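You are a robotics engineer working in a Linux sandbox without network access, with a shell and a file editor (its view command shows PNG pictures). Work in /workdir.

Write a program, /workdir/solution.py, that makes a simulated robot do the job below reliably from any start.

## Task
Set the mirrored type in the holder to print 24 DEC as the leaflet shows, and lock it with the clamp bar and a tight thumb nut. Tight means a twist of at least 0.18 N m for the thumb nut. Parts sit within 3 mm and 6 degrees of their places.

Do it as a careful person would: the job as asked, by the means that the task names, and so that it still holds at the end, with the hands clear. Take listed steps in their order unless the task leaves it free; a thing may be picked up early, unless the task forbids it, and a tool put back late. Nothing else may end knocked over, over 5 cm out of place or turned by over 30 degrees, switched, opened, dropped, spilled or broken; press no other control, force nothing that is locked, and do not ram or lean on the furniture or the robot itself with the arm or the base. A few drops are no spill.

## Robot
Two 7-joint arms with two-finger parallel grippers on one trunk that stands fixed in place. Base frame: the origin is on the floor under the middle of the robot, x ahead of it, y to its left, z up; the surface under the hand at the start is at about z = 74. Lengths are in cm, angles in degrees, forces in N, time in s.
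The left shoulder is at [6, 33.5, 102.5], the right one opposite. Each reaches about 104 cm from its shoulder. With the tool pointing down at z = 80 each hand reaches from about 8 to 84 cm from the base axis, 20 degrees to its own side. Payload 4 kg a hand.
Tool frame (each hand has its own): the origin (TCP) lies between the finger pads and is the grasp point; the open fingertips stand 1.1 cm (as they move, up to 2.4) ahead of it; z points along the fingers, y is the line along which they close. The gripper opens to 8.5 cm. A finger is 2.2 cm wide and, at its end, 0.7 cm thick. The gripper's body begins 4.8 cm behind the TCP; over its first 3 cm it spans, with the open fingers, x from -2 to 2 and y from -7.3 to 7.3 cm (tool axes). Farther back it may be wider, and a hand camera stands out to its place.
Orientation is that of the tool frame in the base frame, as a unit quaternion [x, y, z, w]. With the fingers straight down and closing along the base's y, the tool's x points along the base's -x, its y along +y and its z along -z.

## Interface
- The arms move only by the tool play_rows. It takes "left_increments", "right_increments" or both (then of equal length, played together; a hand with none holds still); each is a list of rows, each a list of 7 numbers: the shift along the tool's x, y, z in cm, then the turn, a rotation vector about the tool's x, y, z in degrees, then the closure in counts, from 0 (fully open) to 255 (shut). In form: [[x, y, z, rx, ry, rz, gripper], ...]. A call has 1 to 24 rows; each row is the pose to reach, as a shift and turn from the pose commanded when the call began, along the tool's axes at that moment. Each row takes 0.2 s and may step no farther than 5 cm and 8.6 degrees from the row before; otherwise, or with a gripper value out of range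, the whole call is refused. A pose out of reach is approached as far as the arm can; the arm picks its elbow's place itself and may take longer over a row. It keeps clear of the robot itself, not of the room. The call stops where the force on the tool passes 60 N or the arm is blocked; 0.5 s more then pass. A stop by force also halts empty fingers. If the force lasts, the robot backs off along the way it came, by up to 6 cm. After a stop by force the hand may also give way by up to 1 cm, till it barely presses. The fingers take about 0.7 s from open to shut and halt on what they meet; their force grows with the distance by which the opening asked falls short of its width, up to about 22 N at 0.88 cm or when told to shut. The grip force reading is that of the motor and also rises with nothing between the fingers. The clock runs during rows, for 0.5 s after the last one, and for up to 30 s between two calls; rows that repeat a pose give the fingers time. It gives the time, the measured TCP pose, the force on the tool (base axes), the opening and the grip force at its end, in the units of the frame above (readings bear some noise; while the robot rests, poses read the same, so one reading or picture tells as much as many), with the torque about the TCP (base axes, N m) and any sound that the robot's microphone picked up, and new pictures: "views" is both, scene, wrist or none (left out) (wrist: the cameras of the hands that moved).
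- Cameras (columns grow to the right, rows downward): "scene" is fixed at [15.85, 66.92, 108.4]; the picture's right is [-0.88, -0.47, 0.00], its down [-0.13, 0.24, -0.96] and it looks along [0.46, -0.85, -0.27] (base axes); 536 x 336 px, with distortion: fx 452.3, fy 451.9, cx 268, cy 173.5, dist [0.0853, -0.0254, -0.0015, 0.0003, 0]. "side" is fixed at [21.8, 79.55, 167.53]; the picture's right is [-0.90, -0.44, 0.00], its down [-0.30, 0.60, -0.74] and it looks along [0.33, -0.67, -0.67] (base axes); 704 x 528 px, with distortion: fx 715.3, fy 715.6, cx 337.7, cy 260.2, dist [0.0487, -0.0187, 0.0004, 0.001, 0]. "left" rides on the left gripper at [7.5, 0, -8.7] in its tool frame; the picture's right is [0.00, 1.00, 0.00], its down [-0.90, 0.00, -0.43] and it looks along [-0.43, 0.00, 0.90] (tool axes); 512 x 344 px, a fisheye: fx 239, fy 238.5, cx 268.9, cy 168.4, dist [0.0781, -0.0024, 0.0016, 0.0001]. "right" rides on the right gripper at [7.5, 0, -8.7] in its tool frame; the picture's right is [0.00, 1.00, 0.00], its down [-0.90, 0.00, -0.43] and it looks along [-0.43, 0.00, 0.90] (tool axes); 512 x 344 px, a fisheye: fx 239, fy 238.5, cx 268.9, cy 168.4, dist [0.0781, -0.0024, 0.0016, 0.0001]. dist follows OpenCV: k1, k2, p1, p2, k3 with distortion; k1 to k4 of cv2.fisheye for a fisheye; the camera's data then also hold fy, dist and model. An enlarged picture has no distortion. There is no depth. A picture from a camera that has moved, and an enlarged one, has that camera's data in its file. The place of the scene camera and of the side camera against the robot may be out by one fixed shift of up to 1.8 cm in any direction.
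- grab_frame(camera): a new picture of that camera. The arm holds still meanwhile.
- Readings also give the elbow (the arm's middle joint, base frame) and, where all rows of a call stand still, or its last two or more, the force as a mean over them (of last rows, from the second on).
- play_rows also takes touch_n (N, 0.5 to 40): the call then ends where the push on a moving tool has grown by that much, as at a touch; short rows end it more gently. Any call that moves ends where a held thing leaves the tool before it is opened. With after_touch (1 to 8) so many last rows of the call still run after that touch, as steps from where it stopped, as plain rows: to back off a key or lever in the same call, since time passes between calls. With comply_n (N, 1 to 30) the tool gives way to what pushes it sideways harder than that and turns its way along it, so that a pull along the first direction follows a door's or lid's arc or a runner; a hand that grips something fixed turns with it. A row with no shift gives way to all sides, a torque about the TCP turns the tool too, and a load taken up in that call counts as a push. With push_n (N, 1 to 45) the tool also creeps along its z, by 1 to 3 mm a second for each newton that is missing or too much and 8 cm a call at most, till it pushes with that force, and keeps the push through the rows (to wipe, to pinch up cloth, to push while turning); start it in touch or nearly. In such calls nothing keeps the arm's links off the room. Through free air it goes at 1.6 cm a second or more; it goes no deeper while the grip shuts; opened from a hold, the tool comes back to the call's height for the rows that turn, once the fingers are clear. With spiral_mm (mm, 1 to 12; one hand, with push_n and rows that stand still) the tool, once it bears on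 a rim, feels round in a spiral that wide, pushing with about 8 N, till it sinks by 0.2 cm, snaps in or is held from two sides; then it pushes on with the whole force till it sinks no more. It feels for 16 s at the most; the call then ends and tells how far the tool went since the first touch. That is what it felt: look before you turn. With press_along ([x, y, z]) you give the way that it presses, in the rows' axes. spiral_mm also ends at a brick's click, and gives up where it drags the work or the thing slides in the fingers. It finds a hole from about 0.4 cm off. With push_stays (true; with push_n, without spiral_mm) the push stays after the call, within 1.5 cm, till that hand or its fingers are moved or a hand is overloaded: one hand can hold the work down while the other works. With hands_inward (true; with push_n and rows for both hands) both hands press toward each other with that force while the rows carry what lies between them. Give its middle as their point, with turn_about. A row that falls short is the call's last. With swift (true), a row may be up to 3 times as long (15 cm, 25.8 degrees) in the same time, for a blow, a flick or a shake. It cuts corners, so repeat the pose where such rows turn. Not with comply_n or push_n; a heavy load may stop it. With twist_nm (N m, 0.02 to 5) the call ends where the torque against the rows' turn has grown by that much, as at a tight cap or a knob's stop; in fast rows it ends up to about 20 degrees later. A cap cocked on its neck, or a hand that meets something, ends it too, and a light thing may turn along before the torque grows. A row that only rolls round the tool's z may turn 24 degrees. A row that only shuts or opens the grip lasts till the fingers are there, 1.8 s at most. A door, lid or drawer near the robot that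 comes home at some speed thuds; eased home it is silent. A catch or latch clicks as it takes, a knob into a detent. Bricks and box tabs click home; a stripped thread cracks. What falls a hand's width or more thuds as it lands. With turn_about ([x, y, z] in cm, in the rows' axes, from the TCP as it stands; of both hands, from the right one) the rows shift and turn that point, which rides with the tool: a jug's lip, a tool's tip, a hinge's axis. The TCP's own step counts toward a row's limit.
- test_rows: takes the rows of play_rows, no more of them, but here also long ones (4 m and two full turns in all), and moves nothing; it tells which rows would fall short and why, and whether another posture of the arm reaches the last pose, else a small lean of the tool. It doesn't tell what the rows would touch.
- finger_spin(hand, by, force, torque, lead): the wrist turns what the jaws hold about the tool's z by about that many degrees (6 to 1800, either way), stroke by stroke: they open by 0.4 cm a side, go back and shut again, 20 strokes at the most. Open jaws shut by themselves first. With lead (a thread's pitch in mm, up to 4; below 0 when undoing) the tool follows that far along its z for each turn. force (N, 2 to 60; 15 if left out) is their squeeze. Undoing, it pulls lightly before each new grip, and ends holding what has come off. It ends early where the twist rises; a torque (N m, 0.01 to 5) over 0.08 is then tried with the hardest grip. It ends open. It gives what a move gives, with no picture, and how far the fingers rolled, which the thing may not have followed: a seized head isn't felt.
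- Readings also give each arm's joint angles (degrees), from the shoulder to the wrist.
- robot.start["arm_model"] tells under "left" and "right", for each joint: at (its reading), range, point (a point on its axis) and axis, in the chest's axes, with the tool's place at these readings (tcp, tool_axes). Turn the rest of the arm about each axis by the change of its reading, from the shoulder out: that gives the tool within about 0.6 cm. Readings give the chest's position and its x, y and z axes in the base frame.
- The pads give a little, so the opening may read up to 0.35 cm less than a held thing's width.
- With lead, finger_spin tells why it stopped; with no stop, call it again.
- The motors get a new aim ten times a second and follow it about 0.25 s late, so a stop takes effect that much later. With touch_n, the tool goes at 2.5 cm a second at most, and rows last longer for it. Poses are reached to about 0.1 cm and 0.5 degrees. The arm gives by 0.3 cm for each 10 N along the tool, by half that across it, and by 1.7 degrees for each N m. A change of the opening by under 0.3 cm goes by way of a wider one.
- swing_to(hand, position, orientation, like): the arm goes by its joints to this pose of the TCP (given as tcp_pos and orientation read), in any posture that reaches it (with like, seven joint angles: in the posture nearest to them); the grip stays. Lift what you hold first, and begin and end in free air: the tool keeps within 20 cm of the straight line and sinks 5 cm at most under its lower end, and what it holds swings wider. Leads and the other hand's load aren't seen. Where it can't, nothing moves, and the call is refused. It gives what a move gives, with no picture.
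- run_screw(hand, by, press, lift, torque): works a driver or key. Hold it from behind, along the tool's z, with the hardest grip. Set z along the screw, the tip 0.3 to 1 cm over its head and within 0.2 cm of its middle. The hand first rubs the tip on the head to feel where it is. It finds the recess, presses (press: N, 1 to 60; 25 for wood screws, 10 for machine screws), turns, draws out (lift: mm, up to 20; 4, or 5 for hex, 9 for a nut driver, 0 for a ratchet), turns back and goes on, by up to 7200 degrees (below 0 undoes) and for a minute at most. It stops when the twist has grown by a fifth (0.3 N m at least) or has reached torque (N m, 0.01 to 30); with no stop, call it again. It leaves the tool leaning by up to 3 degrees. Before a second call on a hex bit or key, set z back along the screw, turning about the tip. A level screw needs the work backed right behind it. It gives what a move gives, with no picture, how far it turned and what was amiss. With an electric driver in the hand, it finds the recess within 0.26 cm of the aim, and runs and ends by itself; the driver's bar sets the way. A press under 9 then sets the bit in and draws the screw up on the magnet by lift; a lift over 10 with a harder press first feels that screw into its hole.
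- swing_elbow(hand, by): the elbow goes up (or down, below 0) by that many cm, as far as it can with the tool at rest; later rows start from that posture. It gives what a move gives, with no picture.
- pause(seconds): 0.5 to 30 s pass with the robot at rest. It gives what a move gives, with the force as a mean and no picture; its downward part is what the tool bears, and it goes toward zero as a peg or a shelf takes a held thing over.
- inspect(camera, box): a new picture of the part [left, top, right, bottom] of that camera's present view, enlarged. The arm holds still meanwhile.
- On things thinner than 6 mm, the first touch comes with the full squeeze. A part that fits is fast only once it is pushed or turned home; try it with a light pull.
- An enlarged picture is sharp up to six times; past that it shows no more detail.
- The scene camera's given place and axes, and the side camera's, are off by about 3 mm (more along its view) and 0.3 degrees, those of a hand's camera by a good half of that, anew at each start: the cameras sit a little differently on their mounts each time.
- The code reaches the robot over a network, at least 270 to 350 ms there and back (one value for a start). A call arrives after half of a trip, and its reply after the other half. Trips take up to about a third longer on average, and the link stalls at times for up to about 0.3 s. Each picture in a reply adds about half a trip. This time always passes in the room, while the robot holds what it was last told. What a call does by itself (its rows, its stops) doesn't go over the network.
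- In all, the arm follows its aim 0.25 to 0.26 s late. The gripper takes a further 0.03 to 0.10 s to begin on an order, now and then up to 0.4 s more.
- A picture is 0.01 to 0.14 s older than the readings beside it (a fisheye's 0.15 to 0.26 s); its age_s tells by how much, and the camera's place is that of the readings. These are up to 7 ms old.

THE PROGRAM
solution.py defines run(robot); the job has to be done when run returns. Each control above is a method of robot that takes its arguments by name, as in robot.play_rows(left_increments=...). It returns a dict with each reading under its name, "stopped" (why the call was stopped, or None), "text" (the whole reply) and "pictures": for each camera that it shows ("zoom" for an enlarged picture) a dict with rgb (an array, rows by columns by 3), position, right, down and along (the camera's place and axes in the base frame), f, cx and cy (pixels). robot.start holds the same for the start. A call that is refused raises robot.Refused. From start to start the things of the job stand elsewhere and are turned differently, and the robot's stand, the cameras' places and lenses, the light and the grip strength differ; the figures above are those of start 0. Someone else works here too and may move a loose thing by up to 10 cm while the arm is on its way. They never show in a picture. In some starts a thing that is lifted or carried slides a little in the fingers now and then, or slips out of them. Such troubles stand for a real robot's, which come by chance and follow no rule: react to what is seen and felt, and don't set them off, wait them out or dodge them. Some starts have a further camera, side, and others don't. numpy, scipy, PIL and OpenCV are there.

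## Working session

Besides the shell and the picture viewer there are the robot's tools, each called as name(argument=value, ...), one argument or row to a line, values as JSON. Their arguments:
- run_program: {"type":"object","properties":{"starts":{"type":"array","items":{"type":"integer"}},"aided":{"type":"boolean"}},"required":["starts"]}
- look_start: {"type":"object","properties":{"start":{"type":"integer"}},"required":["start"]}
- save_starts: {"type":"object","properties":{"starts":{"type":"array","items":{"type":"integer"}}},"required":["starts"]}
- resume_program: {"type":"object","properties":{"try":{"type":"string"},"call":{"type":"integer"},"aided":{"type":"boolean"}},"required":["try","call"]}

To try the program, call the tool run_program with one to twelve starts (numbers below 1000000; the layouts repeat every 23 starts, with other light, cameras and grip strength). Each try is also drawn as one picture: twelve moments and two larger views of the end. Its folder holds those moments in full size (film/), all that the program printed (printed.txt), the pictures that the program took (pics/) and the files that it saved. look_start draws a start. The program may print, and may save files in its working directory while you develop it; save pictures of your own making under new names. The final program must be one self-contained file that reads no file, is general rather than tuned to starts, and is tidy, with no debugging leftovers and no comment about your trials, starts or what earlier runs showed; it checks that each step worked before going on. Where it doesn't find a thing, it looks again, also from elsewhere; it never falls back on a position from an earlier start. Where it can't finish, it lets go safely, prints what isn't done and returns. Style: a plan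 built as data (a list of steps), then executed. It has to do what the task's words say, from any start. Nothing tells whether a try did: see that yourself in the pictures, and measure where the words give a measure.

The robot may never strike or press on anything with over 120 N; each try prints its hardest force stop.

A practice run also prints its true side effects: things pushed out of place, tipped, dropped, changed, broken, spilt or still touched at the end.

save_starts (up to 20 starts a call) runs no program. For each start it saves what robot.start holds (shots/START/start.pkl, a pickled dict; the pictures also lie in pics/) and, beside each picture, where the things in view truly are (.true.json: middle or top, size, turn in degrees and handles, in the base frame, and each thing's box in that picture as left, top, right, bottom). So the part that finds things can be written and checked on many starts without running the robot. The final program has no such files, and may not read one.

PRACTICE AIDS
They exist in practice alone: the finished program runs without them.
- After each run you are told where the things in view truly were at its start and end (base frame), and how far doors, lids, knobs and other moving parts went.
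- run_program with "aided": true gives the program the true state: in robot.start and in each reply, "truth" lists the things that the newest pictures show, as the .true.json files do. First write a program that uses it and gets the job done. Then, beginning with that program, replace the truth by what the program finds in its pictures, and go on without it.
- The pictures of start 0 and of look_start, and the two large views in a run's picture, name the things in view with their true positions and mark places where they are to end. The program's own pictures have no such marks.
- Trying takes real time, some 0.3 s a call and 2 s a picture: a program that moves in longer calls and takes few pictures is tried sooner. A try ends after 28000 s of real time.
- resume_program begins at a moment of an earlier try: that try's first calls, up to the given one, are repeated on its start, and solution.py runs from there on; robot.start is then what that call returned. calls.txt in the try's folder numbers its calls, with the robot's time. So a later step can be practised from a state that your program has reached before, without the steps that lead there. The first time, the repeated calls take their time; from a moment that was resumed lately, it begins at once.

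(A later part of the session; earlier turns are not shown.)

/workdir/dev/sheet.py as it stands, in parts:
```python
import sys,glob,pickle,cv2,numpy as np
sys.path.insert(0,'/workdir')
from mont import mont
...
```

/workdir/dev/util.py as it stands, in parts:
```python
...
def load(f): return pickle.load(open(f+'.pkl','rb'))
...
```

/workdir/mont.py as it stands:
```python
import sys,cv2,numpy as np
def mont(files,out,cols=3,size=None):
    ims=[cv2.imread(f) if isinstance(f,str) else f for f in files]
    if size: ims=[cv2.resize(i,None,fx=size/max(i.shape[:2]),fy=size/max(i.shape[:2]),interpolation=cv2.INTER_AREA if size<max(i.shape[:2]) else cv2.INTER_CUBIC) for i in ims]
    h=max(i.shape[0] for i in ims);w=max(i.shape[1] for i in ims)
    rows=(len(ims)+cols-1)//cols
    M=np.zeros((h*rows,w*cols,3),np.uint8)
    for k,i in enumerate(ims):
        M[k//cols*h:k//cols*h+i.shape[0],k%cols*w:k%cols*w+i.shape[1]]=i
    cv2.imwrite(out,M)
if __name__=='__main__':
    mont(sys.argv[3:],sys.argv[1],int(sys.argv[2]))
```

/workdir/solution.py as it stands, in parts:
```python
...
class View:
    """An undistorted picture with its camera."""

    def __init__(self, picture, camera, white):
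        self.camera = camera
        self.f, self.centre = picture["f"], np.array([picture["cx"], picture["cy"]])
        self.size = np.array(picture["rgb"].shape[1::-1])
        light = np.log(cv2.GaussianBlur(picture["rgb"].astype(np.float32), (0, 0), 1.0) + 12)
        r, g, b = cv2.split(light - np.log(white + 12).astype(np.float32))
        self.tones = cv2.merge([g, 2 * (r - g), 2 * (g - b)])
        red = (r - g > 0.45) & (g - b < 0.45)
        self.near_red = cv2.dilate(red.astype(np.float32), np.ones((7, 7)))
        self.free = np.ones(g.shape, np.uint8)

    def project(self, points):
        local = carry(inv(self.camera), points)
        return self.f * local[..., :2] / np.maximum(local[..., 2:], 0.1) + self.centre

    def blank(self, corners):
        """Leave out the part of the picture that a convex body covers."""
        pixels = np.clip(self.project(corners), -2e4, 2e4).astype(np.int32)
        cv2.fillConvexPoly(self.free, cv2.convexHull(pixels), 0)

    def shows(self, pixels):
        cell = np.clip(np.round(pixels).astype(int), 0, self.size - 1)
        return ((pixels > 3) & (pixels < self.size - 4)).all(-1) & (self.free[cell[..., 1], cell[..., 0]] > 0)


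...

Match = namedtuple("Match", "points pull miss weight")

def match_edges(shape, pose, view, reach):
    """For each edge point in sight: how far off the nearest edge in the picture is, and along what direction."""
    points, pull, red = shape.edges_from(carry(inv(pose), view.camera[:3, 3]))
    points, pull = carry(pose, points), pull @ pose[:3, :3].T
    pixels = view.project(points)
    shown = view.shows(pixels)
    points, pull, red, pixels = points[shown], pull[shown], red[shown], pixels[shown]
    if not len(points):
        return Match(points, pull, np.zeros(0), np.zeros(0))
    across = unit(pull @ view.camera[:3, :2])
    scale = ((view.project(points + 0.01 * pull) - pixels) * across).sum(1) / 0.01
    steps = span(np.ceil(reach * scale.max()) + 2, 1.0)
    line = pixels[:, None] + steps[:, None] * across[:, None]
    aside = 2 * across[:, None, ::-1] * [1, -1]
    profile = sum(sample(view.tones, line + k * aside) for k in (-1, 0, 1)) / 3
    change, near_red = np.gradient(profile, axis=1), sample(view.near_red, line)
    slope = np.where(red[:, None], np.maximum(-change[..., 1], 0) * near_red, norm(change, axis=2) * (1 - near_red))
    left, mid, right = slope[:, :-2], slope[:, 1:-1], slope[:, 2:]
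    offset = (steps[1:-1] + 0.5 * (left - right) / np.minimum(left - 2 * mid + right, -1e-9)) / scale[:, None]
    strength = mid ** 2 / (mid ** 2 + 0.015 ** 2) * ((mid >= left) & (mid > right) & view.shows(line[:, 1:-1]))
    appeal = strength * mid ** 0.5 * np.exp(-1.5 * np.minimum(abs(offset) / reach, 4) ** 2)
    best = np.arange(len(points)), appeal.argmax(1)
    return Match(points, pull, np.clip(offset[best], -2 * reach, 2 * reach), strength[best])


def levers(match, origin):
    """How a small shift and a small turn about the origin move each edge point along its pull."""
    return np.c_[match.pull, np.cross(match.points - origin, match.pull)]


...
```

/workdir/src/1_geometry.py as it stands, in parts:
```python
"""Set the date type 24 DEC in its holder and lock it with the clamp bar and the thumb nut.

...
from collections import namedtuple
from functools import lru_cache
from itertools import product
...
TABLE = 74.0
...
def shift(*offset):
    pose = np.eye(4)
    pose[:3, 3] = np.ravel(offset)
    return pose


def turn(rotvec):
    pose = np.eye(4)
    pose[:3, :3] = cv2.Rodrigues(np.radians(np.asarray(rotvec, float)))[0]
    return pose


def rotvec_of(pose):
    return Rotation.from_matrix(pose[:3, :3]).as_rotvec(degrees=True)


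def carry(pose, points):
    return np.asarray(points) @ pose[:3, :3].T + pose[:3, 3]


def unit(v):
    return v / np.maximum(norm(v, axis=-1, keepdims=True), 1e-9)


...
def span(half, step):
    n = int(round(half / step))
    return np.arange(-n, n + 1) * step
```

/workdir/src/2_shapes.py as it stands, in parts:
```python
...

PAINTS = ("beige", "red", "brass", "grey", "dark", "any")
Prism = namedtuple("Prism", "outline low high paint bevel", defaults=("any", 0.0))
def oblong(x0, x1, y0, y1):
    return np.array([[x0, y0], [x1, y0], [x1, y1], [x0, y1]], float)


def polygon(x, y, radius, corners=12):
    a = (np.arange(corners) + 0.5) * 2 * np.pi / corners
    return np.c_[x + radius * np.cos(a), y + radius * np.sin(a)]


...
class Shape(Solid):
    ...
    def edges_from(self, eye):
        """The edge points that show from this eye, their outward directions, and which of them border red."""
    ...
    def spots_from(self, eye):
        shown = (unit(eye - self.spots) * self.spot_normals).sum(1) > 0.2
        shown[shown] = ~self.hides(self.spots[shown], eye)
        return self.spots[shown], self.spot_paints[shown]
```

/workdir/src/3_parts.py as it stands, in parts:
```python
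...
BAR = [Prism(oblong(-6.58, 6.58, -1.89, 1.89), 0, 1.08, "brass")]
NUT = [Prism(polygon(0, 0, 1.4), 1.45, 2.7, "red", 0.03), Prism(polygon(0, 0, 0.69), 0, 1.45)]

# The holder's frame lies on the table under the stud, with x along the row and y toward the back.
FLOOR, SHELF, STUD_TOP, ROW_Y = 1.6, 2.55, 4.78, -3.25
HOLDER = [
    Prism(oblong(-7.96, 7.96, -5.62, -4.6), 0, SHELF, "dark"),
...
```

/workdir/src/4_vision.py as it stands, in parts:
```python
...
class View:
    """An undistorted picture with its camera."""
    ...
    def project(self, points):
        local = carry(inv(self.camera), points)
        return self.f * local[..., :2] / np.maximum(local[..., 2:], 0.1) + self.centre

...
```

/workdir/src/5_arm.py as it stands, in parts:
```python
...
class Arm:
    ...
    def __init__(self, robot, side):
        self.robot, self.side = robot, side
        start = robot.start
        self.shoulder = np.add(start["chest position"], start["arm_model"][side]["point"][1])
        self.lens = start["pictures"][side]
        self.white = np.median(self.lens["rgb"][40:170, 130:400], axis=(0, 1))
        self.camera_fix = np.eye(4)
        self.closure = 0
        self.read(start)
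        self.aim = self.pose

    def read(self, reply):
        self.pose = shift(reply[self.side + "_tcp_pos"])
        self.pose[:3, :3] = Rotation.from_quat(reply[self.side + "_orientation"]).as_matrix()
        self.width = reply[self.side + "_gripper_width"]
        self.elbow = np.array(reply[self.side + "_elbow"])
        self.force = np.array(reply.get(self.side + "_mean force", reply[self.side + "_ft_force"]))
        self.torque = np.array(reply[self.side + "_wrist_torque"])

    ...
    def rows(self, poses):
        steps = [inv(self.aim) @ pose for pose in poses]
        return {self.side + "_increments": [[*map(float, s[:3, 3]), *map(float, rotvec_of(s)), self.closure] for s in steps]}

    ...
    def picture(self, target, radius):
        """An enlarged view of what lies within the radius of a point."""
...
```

```bash
cd /workdir && cat > dev/lib.py <<'EOF'
import sys,glob,pickle,json,time,cv2,numpy as np
sys.path.insert(0,'/workdir')
from mont import mont
exec(''.join(open(f).read() for f in sorted(glob.glob('/workdir/src/[1-9]*.py'))))
NAMES={'letter %s block'%c:c.upper() for c in 'acden'}
NAMES.update({'figure two block':'2','figure four block':'4','figure five block':'5','figure six block':'6','blank spacer':'spacer','clamp bar':'bar','thumb nut':'nut'})
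def truth(s):
    T={}
    for f in glob.glob(f'/workdir/shots/{s}/pics/*.true.json'):
        for o in json.load(open(f))['things']: T[NAMES.get(o['name'],o['name'])]=o
    return T
def true_pose(n,o):
    c={'spacer':(0,.3,1.2),'bar':(0,0,.54),'nut':(0,0,1.35)}.get(n,(0,.3,1.5))
    return shift(o['centre'])@turn(o['yaw']*Z)@shift(-np.array(c))
def loadv(d,n):
    p=pickle.load(open(f'/workdir/runs/{d}/v{n:03d}.pkl','rb')); p['rgb']=cv2.imdecode(p['rgb'],1)
    given=shift(p['position']); given[:3,:3]=Rotation.from_matrix(np.c_[p['right'],p['down'],p['along']]).as_matrix()
    v=View(p,given@p['fix'],p['white']); v.free=np.unpackbits(p['free'])[:v.free.size].reshape(v.free.shape); v.p=p; v.rgb=p['rgb']; v.given=given
    return v
def draw(im,v,shape,pose,col=(0,255,0),k=1,label=None):
    pts=carry(pose,shape.edges_from(carry(inv(pose),v.camera[:3,3]))[0]); px=(v.project(pts)+.5)*k-.5
    for x,y in px:
        if abs(x)<5000 and abs(y)<5000: cv2.circle(im,(int(x*16),int(y*16)),int(16*(1 if k>1 else .6)),col,-1,cv2.LINE_AA,4)
    if label and len(px) and abs(px).max()<5000: cv2.putText(im,label,(int(px[:,0].max()),int(px[:,1].min())),0,.5,col,1,cv2.LINE_AA)
def bgr(v,k=1): return cv2.resize(v.rgb[:,:,::-1],None,fx=k,fy=k,interpolation=cv2.INTER_CUBIC).copy()
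EOF
cat > dev/t1.py <<'EOF'
from lib import *
ims=[]
for s,n in [(8,3),(8,8),(4,3),(4,8),(1,3),(1,8),(2,3),(2,8),(6,3),(6,8),(11,3),(11,8)]:
    v=loadv(f'008_start{s}',n); t=v.tones
    print(s,n,v.p['white'],np.median(v.rgb.reshape(-1,3),0),round(v.f))
    im=np.clip((v.rgb/v.p['white'])*128,0,255).astype(np.uint8)[:,:,::-1].copy(); ims.append(im)
mont(ims,'../tmp/a.png',4,460)
EOF
cd dev && python t1.py
```

```text
8 3 [255. 208. 171.] [198. 154. 125.] 345
8 8 [168. 172. 163.] [132. 134. 126.] 348
4 3 [171. 175. 168.] [125. 128. 122.] 343
4 8 [153. 156. 146.] [117. 119. 109.] 345
1 3 [174. 180. 173.] [134. 136. 126.] 345
1 8 [180. 179. 167.] [120. 118. 108.] 343
2 3 [164. 170. 169.] [116. 120. 116.] 343
2 8 [147. 151. 149.] [102. 104. 101.] 346
6 3 [149. 151. 143.] [107. 107.  96.] 343
6 8 [137. 134. 122.] [109. 105.  93.] 342
11 3 [209. 201. 188.] [152. 144. 130.] 345
11 8 [166. 155. 140.] [128. 120. 107.] 346
```

View /workdir/tmp/a.png

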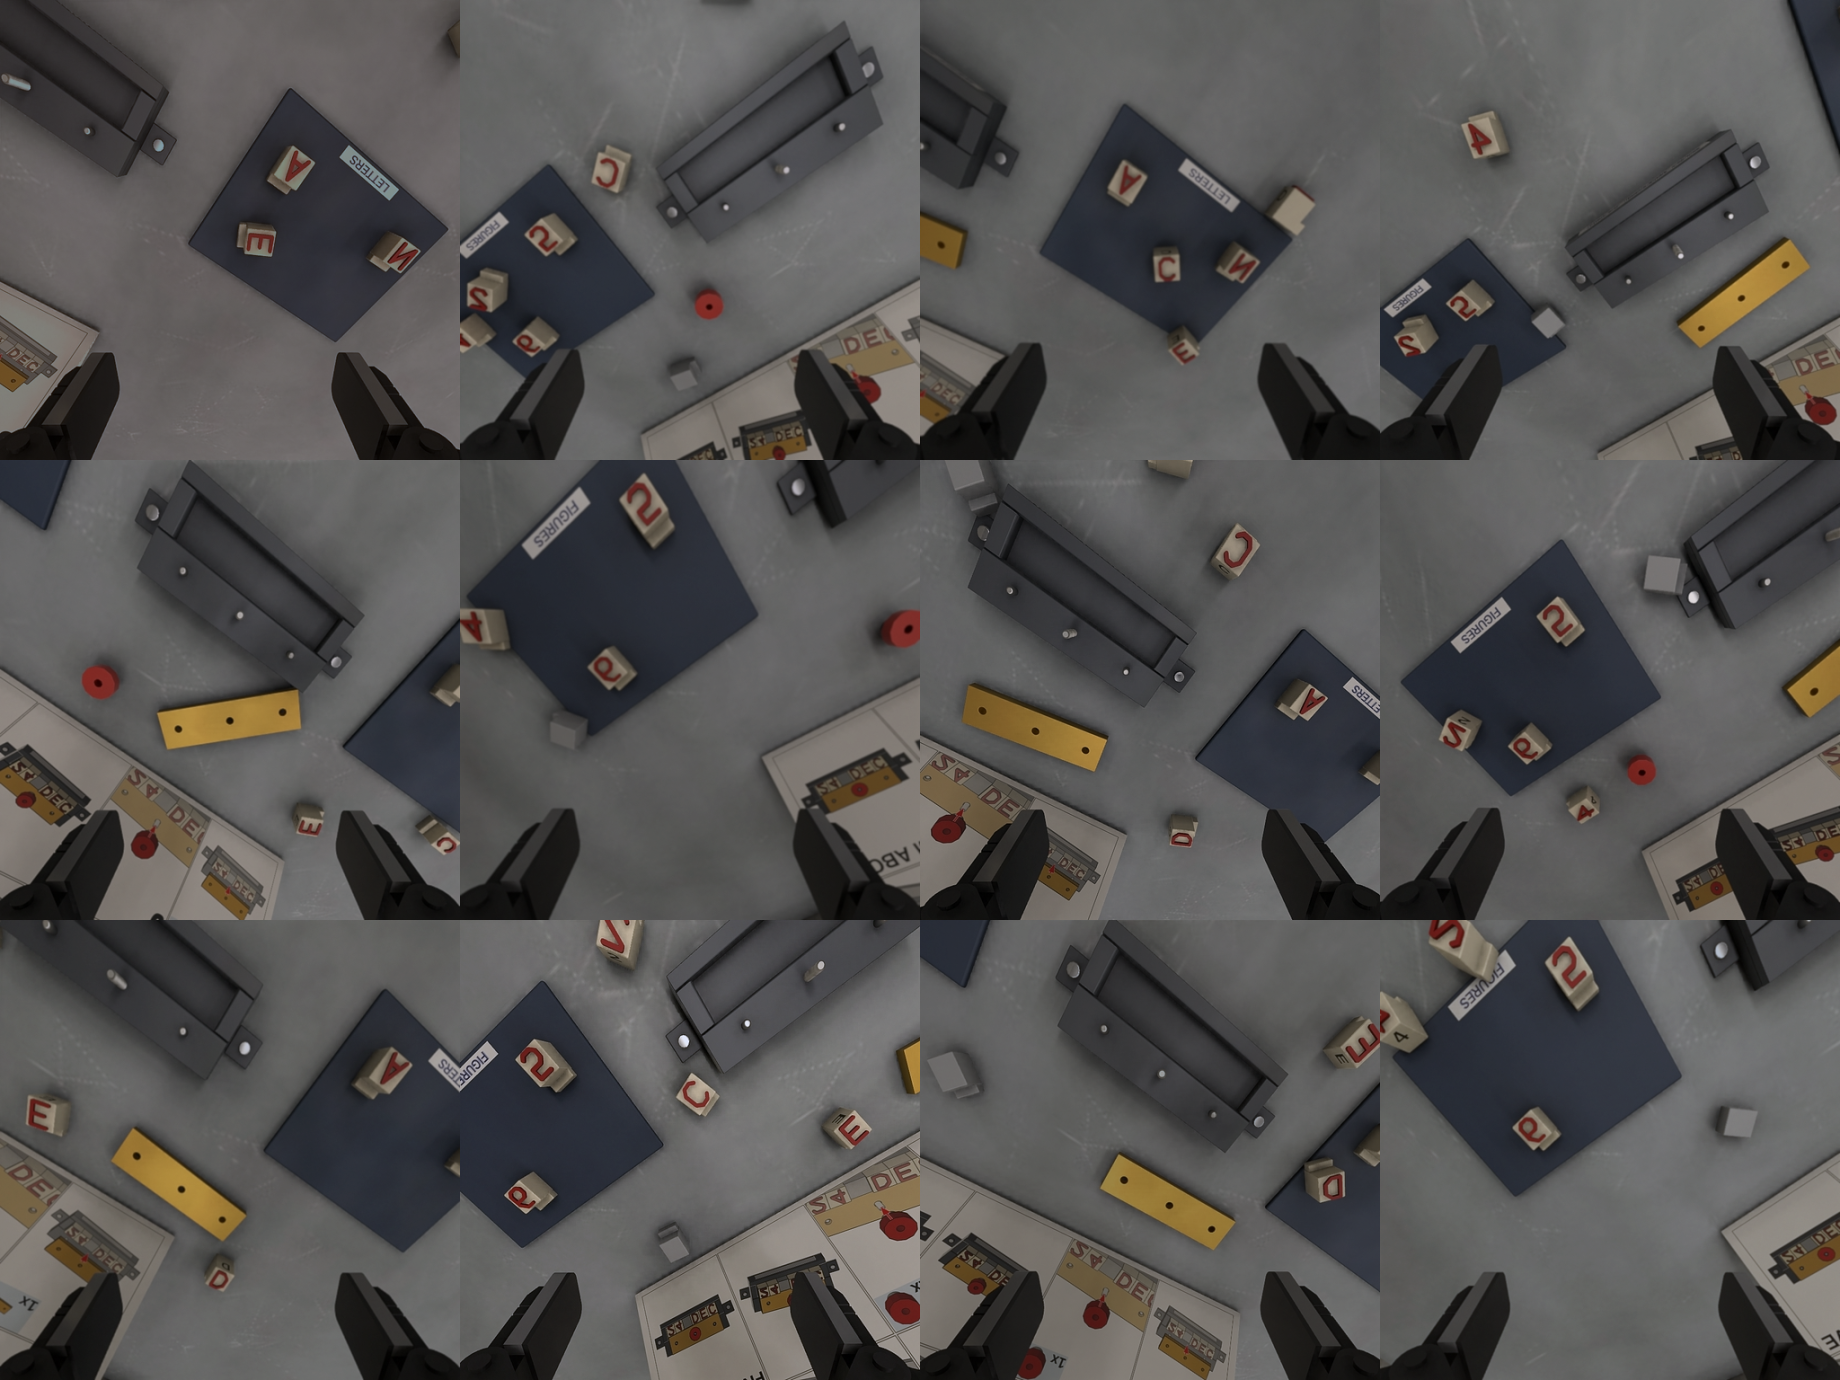

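```bash
cd /workdir/dev && cat > t2.py <<'EOF'
from lib import *
def white_of(rgb):
    px=rgb[20:180,100:430].reshape(-1,3).astype(float); px=px[px.max(1)<245]
    w=np.median(px,0); return w
# scatter of tones
for s in (1,2,4,6,8,11):
  for n in (3,8):
    v=loadv(f'008_start{s}',n); side=v.p['side']
    st=pickle.load(open(f'../shots/{s}/start.pkl','rb')); w=white_of(st['pictures'][side]['rgb'])
    v2=View(v.p,v.camera,w); t=v2.tones[v.free>0][::7]
    from scipy.cluster.vq import kmeans2
    f=t*[1,1.5,1.5]
    crit=(cv2.TERM_CRITERIA_MAX_ITER,30,0)
    _,lab,c=cv2.kmeans(f.astype(np.float32),9,None,crit,2,cv2.KMEANS_PP_CENTERS)
    c=c/[1,1.5,1.5]; cnt=np.bincount(lab.ravel())
    print(s,n,w,' '.join('(%.2f %.2f %.2f)%d'%(*c[i],cnt[i]*100/len(t)) for i in np.argsort(c[:,2])))
EOF
python t2.py
```

```text
1 3 [174. 180. 173.] (-0.86 -0.14 -0.31)8 (-0.77 0.01 -0.05)18 (-0.24 0.01 0.01)54 (-0.04 0.11 0.10)9 (-1.18 1.86 0.17)0 (-0.80 0.86 0.20)0 (-0.54 0.22 0.28)2 (-0.36 0.35 0.66)1 (-0.09 0.48 1.38)3
1 8 [179. 178. 165.] (-0.97 -0.14 -0.32)21 (-0.72 0.01 -0.04)6 (-1.54 0.01 -0.01)1 (-0.25 0.01 -0.01)28 (-0.39 0.00 0.01)29 (-0.05 0.10 0.09)8 (-1.07 1.60 0.17)1 (-0.48 0.29 0.27)2 (-0.63 0.56 1.09)0
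2 3 [164. 170. 169.] (-0.85 -0.12 -0.29)10 (-1.15 -0.01 -0.09)3 (-0.71 0.00 -0.05)16 (-0.29 -0.00 -0.00)57 (-1.21 1.62 0.13)0 (-0.19 0.12 0.16)6 (-0.66 0.58 0.20)0 (-0.41 0.31 0.61)1 (-0.23 0.49 1.42)2
2 8 [147. 151. 149.] (-0.96 -0.14 -0.32)15 (-0.64 0.01 -0.07)11 (-1.18 0.02 -0.04)2 (-0.20 0.01 -0.00)28 (-0.35 0.01 0.01)31 (-0.06 0.12 0.13)5 (-1.11 1.65 0.21)0 (-0.55 0.33 0.30)1 (-0.29 0.50 1.35)1
4 3 [171. 175. 168.] (-0.95 -0.12 -0.27)13 (-1.21 -0.02 -0.08)2 (-0.83 0.00 -0.04)5 (-0.25 -0.00 0.01)61 (-0.41 0.01 0.01)11 (-0.10 0.13 0.16)3 (-0.88 1.11 0.21)0 (-0.68 0.25 0.29)1 (-0.47 0.52 1.42)1
4 8 [149. 153. 142.] (-0.94 -0.15 -0.34)8 (-1.24 -0.02 -0.11)1 (-0.58 0.01 -0.06)12 (-0.25 0.01 -0.00)37 (-0.11 0.01 0.00)33 (-1.01 1.44 0.22)0 (-0.22 0.21 0.23)2 (-0.30 0.36 0.62)1 (-0.05 0.49 1.42)2
6 3 [149. 150. 142.] (-0.89 -0.13 -0.28)14 (-1.11 -0.02 -0.08)3 (-0.71 -0.01 -0.04)14 (-0.27 -0.01 0.02)52 (-0.09 0.09 0.13)7 (-0.98 1.34 0.22)0 (-0.51 0.19 0.24)3 (-0.34 0.32 0.69)1 (-0.11 0.46 1.42)3
6 8 [136. 133. 121.] (-0.89 -0.15 -0.34)15 (-0.46 0.01 -0.05)18 (-0.15 0.01 0.00)45 (-0.99 0.04 0.01)2 (0.02 0.11 0.13)13 (-1.10 1.72 0.16)1 (-0.60 0.69 0.25)1 (-0.16 0.30 0.59)1 (-0.41 0.50 1.25)0
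8 3 [180. 129. 101.] (-0.48 -0.26 -0.35)14 (-0.72 -0.14 -0.14)3 (-0.37 -0.15 -0.13)9 (0.19 -0.14 -0.07)60 (-0.01 -0.15 -0.07)6 (0.41 -0.21 0.02)3 (-0.57 1.21 0.11)0 (-0.11 0.07 0.18)1 (-0.08 0.37 1.16)0
8 8 [167. 171. 161.] (-0.95 -0.16 -0.34)9 (-0.97 0.00 -0.08)3 (-0.50 -0.00 -0.06)15 (-0.23 -0.00 -0.00)37 (-0.08 0.01 -0.00)28 (-1.03 1.68 0.19)0 (-0.60 0.74 0.19)0 (-0.22 0.18 0.23)3 (-0.17 0.29 0.57)0
11 3 [208. 201. 187.] (-0.88 -0.12 -0.30)6 (-1.25 0.01 -0.06)3 (-0.71 0.02 -0.04)17 (-0.25 0.02 0.02)62 (-1.27 1.66 0.16)0 (-0.48 0.18 0.26)3 (-0.81 0.68 0.27)0 (-0.38 0.32 0.67)1 (-0.15 0.44 1.38)2
11 8 [167. 157. 141.] (-0.86 -0.14 -0.32)21 (-0.56 0.01 -0.03)6 (-1.33 0.02 -0.00)1 (-0.19 -0.00 -0.00)58 (0.05 0.09 0.10)6 (-1.20 1.86 0.22)0 (-0.81 1.14 0.25)0 (-0.26 0.19 0.27)2 (-0.51 0.55 1.11)0
```

```bash
cd /workdir && python - <<'EOF'
import re
s=open('src/2_shapes.py').read()
s=s.replace('PAINTS = ("beige", "red", "brass", "grey", "dark", "any")','PAINTS = ("beige", "red", "brass", "grey", "dark", "navy", "paper", "any")')
open('src/2_shapes.py','w').write(s)
s=open('src/3_parts.py').read()
s=s.replace('''

# The holder's frame''','''
MAT = [Prism(oblong(-10, 10, -7.5, 7.5), 0, 0.6, "navy")]
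LEAFLET = [Prism(oblong(-21, 21, 0, 29.7), -0.3, 0, "paper")]

# The holder's frame''')
s=s.replace('NUT = [Prism(polygon(0, 0, 1.4), 1.45, 2.7, "red", 0.03), Prism(polygon(0, 0, 0.69), 0, 1.45)]\n\n','NUT = [Prism(polygon(0, 0, 1.4), 1.45, 2.7, "red", 0.03), Prism(polygon(0, 0, 0.69), 0, 1.45)]\n')
open('src/3_parts.py','w').write(s)
EOF
cat > src/4_vision.py <<'EOF'
# ---------------------------------------------------------------- vision

COARSE = 12.0  # pixels per cm at which things are sought
SLANTS = 8  # edge directions told apart in a search


def ramp(value, low, high):
    return np.clip((value - low) / (high - low), 0, 1)


def paints_of(tones):
    """How well each pixel goes with each paint, from its lightness, redness and yellowness against the table."""
    light, a, b = cv2.split(tones)
    red, brass = ramp(a - 0.5 * b, 0.35, 0.75), ramp(b - 0.5 * a, 0.5, 0.8)
    neutral = ramp(abs(a), 0.16, 0.08) * ramp(abs(b + 0.03), 0.16, 0.09)
    return np.stack([
        ramp(b, 0.1, 0.18) * (1 - red) * (1 - brass), red, brass, neutral * ramp(light, -1.1, -0.8),
        neutral * ramp(light, -0.1, -0.3), ramp(b, -0.14, -0.22),
        ramp(a + b, 0.08, 0.16) * ramp(a + b, 0.45, 0.33) * ramp(light, -0.15, 0.05)])


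class View:
    """An undistorted picture with its camera."""

    def __init__(self, picture, camera, white, depth):
        self.camera, self.eye = camera, camera[:3, 3]
        self.f, self.centre = picture["f"], np.array([picture["cx"], picture["cy"]])
        self.size = np.array(picture["rgb"].shape[1::-1])
        self.shrink = min(1.0, COARSE * depth / self.f)
        light = np.log(cv2.GaussianBlur(picture["rgb"].astype(np.float32), (0, 0), 0.7 / self.shrink ** 0.4) + 12)
        r, g, b = cv2.split(light - np.log(white + 12).astype(np.float32))
        self.tones = cv2.merge([g, 2 * (r - g), 2 * (g - b)])
        self.paints = paints_of(self.tones)
        self.near_red = cv2.dilate(self.paints[PAINTS.index("red")], np.ones((5, 5)))
        self.free = np.ones(g.shape, np.uint8)

    def project(self, points):
        local = carry(inv(self.camera), points)
        return self.f * local[..., :2] / np.maximum(local[..., 2:], 0.1) + self.centre

    def ray(self, pixel):
        return self.camera[:3, :3] @ np.r_[(pixel - self.centre) / self.f, 1]

    def blank(self, corners):
        """Leave out the part of the picture that a convex body covers."""
        pixels = np.clip(self.project(corners), -2e4, 2e4).astype(np.int32)
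        cv2.fillConvexPoly(self.free, cv2.convexHull(pixels), 0)

    def shows(self, pixels):
        cell = np.clip(np.round(pixels).astype(int), 0, self.size - 1)
        return ((pixels > 3) & (pixels < self.size - 4)).all(-1) & (self.free[cell[..., 1], cell[..., 0]] > 0)

    def small(self, image):
        return cv2.resize(image, None, fx=self.shrink, fy=self.shrink, interpolation=cv2.INTER_AREA)

    @cached_property
    def cues(self):
        """Coarse maps, from -1 to 1, of each paint and of the edges of each slant; 0 where nothing is seen."""
        tones = self.small(self.tones)
        dx, dy = (cv2.Sobel(tones, -1, *order) / 8 for order in ((1, 0), (0, 1)))
        xx, yy, xy = (dx * dx).sum(2), (dy * dy).sum(2), (dx * dy).sum(2)
        slant, strength = np.arctan2(2 * xy, xx - yy), (xx + yy) / (xx + yy + 0.025 ** 2)
        edges = [strength * ramp(np.cos(slant - 2 * np.pi * k / SLANTS), 0.5, 0.9) for k in range(SLANTS)]
        maps = [self.small(paint) for paint in self.paints] + edges
        seen = cv2.erode(self.small(self.free), np.ones((5, 5)), borderValue=0)
        return np.stack([(2 * cv2.GaussianBlur(m.astype(np.float32), (0, 0), 0.8) - 1) * seen for m in maps])


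def sample(image, pixels):
    pixels = np.asarray(pixels, np.float32)
    return cv2.remap(image, pixels[..., 0], pixels[..., 1], cv2.INTER_LINEAR, borderMode=cv2.BORDER_REPLICATE)


def blobs(view, paint, size):
    """Rays to the patches of a paint, about this many cm across. Grey shows by its corners alone."""
    if paint == "grey":
        edges = np.maximum(view.cues[-SLANTS:], 0)
        edges = np.stack([cv2.GaussianBlur(e, (0, 0), 0.4 * size * COARSE) for e in edges])
        colour = np.maximum(view.cues[:3].max(0), 0)
        heat = np.sqrt((edges * np.roll(edges, SLANTS // 2, 0)).sum(0)) * 8
        heat *= cv2.GaussianBlur(colour, (0, 0), 0.4 * size * COARSE) < 0.08
    else:
        heat = cv2.GaussianBlur(np.maximum(view.cues[PAINTS.index(paint)], 0), (0, 0), 0.35 * size * COARSE)
    peaks = np.argwhere((heat == cv2.dilate(heat, np.ones((int(size * COARSE) | 1,) * 2))) & (heat > 0.08))
    return [view.ray((peak[::-1] + 0.5) / view.shrink - 0.5) for peak in peaks]


def search(shape, view, ray, paint, turns, offsets):
    """Score the shape in each turn, resting on the table with its paint near the ray; each turn's best pose."""
    sights = -unit(ray) @ turns
    facing = np.einsum("ijk,ok->oij", shape.normals, sights)
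    edge_shown = ((facing > 0.05) & shape.bare).any(2) & ((facing.prod(2) < 0) | ~shape.smooth) & ~shape.red
    spot_shown = sights @ shape.spot_normals.T > 0.25
    cue = spot_shown & (shape.spot_paints == PAINTS.index(paint))
    useful = cue.sum(1) >= 4
    turns, cue, shown = turns[useful], cue[useful], np.c_[spot_shown, edge_shown][useful]
    if not len(turns):
        return np.zeros(0), np.zeros((0, 4, 4))
    middle = np.einsum("oij,oj->oi", turns, cue @ shape.spots / cue.sum(1, keepdims=True))
    height = TABLE + 0.2 - (turns[:, 2] @ shape.hull.T).min(1) + middle[:, 2]
    origins = view.eye + ray * ((height - view.eye[2]) / ray[2])[:, None] - middle
    to_camera = view.camera[:3, :3].astype(np.float32)
    points = np.einsum("oij,nj->oni", turns, np.vstack([shape.spots, shape.points])) + (origins - view.eye)[:, None]
    points = points.astype(np.float32) @ to_camera
    along = np.einsum("oij,nj->oni", turns, np.cross(*shape.normals.transpose(1, 0, 2))) @ to_camera
    ends = points[:, len(shape.spots):]
    along = along[..., :2] - along[..., 2:] * ends[..., :2] / ends[..., 2:]
    slants = np.round(np.arctan2(along[..., 0], -along[..., 1]) * SLANTS / np.pi).astype(int) % SLANTS
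    layers = np.c_[np.tile(shape.spot_paints, (len(turns), 1)), len(view.paints) + slants]
    owner, (depth, rows, columns) = np.nonzero(shown)[0], view.cues.shape
    points, layers, scores = points[shown], layers[shown], []
    for offset in offsets:
        moved = points + (offset @ to_camera).astype(np.float32)
        pixel = (view.f * moved[:, :2] / np.maximum(moved[:, 2:], 0.1) + view.centre + 0.5) * view.shrink
        column, row = np.clip(pixel, 0, (columns - 1, rows - 1)).astype(int).T
        scores.append(np.bincount(owner, view.cues[layers, row, column]))
    poses = np.tile(np.eye(4), (len(turns), 1, 1))
    poses[:, :3, :3], poses[:, :3, 3] = turns, origins + offsets[np.argmax(scores, 0)]
    return np.max(scores, 0) / (shown.sum(1) + 20), poses


Match = namedtuple("Match", "points pull miss weight")


def match_edges(shape, pose, view, reach):
    """For each edge point in sight: how far off the nearest edge in the picture is, and along what direction."""
    points, pull, red = shape.edges_from(carry(inv(pose), view.eye))
    points, pull = carry(pose, points), pull @ pose[:3, :3].T
    pixels = view.project(points)
    shown = view.shows(pixels)
    points, pull, red, pixels = points[shown], pull[shown], red[shown], pixels[shown]
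    if not len(points):
        return Match(points, pull, np.zeros(0), np.zeros(0))
    across = unit(view.project(points + 0.01 * np.cross(pull, unit(points - view.eye))) - pixels)[:, ::-1] * [1, -1]
    scale = ((view.project(points + 0.01 * pull) - pixels) * across).sum(1) / 0.01
    across, scale = across * np.sign(scale)[:, None], abs(scale) + 1e-6
    steps = span(min(np.ceil(reach * scale.max()) + 2, 60), 1.0)
    line = pixels[:, None] + steps[:, None] * across[:, None]
    aside = 0.8 / view.shrink ** 0.5 * across[:, None, ::-1] * [1, -1]
    profile = sum(sample(view.tones, line + k * aside) for k in (-1, 0, 1)) / 3
    change, near_red = np.gradient(profile, axis=1), sample(view.near_red, line)
    slope = np.where(red[:, None], np.maximum(-change[..., 1], 0) * near_red, norm(change, axis=2) * (1 - near_red))
    left, mid, right = slope[:, :-2], slope[:, 1:-1], slope[:, 2:]
    offset = (steps[1:-1] + 0.5 * (left - right) / np.minimum(left - 2 * mid + right, -1e-9)) / scale[:, None]
    strength = mid ** 2 / (mid ** 2 + 0.015 ** 2) * ((mid >= left) & (mid > right) & view.shows(line[:, 1:-1]))
    appeal = strength * mid ** 0.5 * np.exp(-1.5 * np.minimum(abs(offset) / reach, 4) ** 2)
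    best = np.arange(len(points)), appeal.argmax(1)
    return Match(points, pull, np.clip(offset[best], -2 * reach, 2 * reach), strength[best])


def levers(match, origin):
    """How a small shift and a small turn about the origin move each edge point along its pull."""
    return np.c_[match.pull, np.cross(match.points - origin, match.pull)]


def robust_step(rows, miss, weight, reach, stiffness, strain):
    step = np.zeros(rows.shape[1])
    for _ in range(4):
        w = weight / (1 + ((miss - rows @ step) / (0.4 * reach)) ** 2) ** 2
        step = np.linalg.solve((rows.T * w) @ rows + stiffness + 0.05 * np.eye(len(step)),
                               (rows.T * w) @ miss - stiffness @ strain)
    return step


def nudged(pose, step, origin):
    return shift(origin + step[:3]) @ turn(np.degrees(step[3:])) @ shift(-origin) @ pose


def strain_of(pose, rest, point):
    return np.r_[carry(pose, point) - carry(rest, point), np.radians(rotvec_of(pose @ inv(rest)))]


def fit(shape, pose, views, reaches, stiffness):
    """Draw the shape's edges onto those in the pictures, held to the given pose by springs of this stiffness."""
    rest = pose
    for reach in reaches:
        origin = carry(pose, shape.middle)
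        match = Match(*map(np.concatenate, zip(*(match_edges(shape, pose, view, reach) for view in views))))
        strain = strain_of(pose, rest, shape.middle)
        pose = nudged(pose, robust_step(levers(match, origin), match.miss, match.weight, reach, stiffness, strain), origin)
    return pose


def rate(shape, pose, view, within):
    """How well the picture bears out the shape at this pose, from 0 to 1, and how much of the shape is in it."""
    match = match_edges(shape, pose, view, 2 * within)
    spots, paints = shape.spots_from(carry(inv(pose), view.eye))
    pixels = view.project(carry(pose, spots))
    shown = view.shows(pixels)
    if shown.sum() < 5 or len(match.miss) < 5:
        return 0.0, 0.0
    column, row = np.round(pixels[shown]).astype(int).T
    hits = view.paints[paints[shown], row, column]
    painted = np.prod([hits[paints[shown] == paint].mean() for paint in set(paints[shown])])
    return painted * np.mean(match.weight * np.exp(-0.5 * (match.miss / within) ** 2)), shown.mean()
EOF
sed -i 's/from functools import lru_cache/from functools import cached_property, lru_cache/' src/1_geometry.py
cat > dev/lib_patch.py <<'EOF'
EOF
python - <<'EOF'
s=open('/workdir/dev/lib.py').read()
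s=s.replace("v=View(p,given@p['fix'],p['white']);","""white=p['white']
    if d.startswith('008'):
        q=pickle.load(open(f'/workdir/runs/{d}/v{1 if n<6 else 6:03d}.pkl','rb')); white=np.median(cv2.imdecode(q['rgb'],1),axis=(0,1))
    v=View(p,given@p['fix'],white,norm(p['target']-given[:3,3]));""")
open('/workdir/dev/lib.py','w').write(s)
EOF
cat > dev/t3.py <<'EOF'
from lib import *
ims=[]
cols=np.array([(150,200,220),(0,0,255),(0,200,255),(90,90,90),(0,160,0),(200,60,0),(255,255,255)])
for s,n in [(8,3),(8,8),(8,5),(4,3),(4,8),(4,10),(1,3),(1,8),(2,8),(6,8),(11,3),(11,5)]:
    v=loadv(f'008_start{s}',n)
    P=v.paints.copy(); P[3]*=1-P[4]; P[0]*=1-0.5*P[6]
    im=np.clip(np.einsum('kyx,kc->yxc',P,cols),0,255).astype(np.uint8).copy()
    for paint,size,c in(('grey',2.4,(255,0,255)),('red',2.2,(0,255,255))):
        for r in blobs(v,paint,size):
            x,y=v.project(v.eye+r); cv2.circle(im,(int(x),int(y)),5,c,2)
    ims.append(im)
mont(ims,'../tmp/a.png',4,440)
EOF
cd dev && python t3.py
```

```text
(no output)
```

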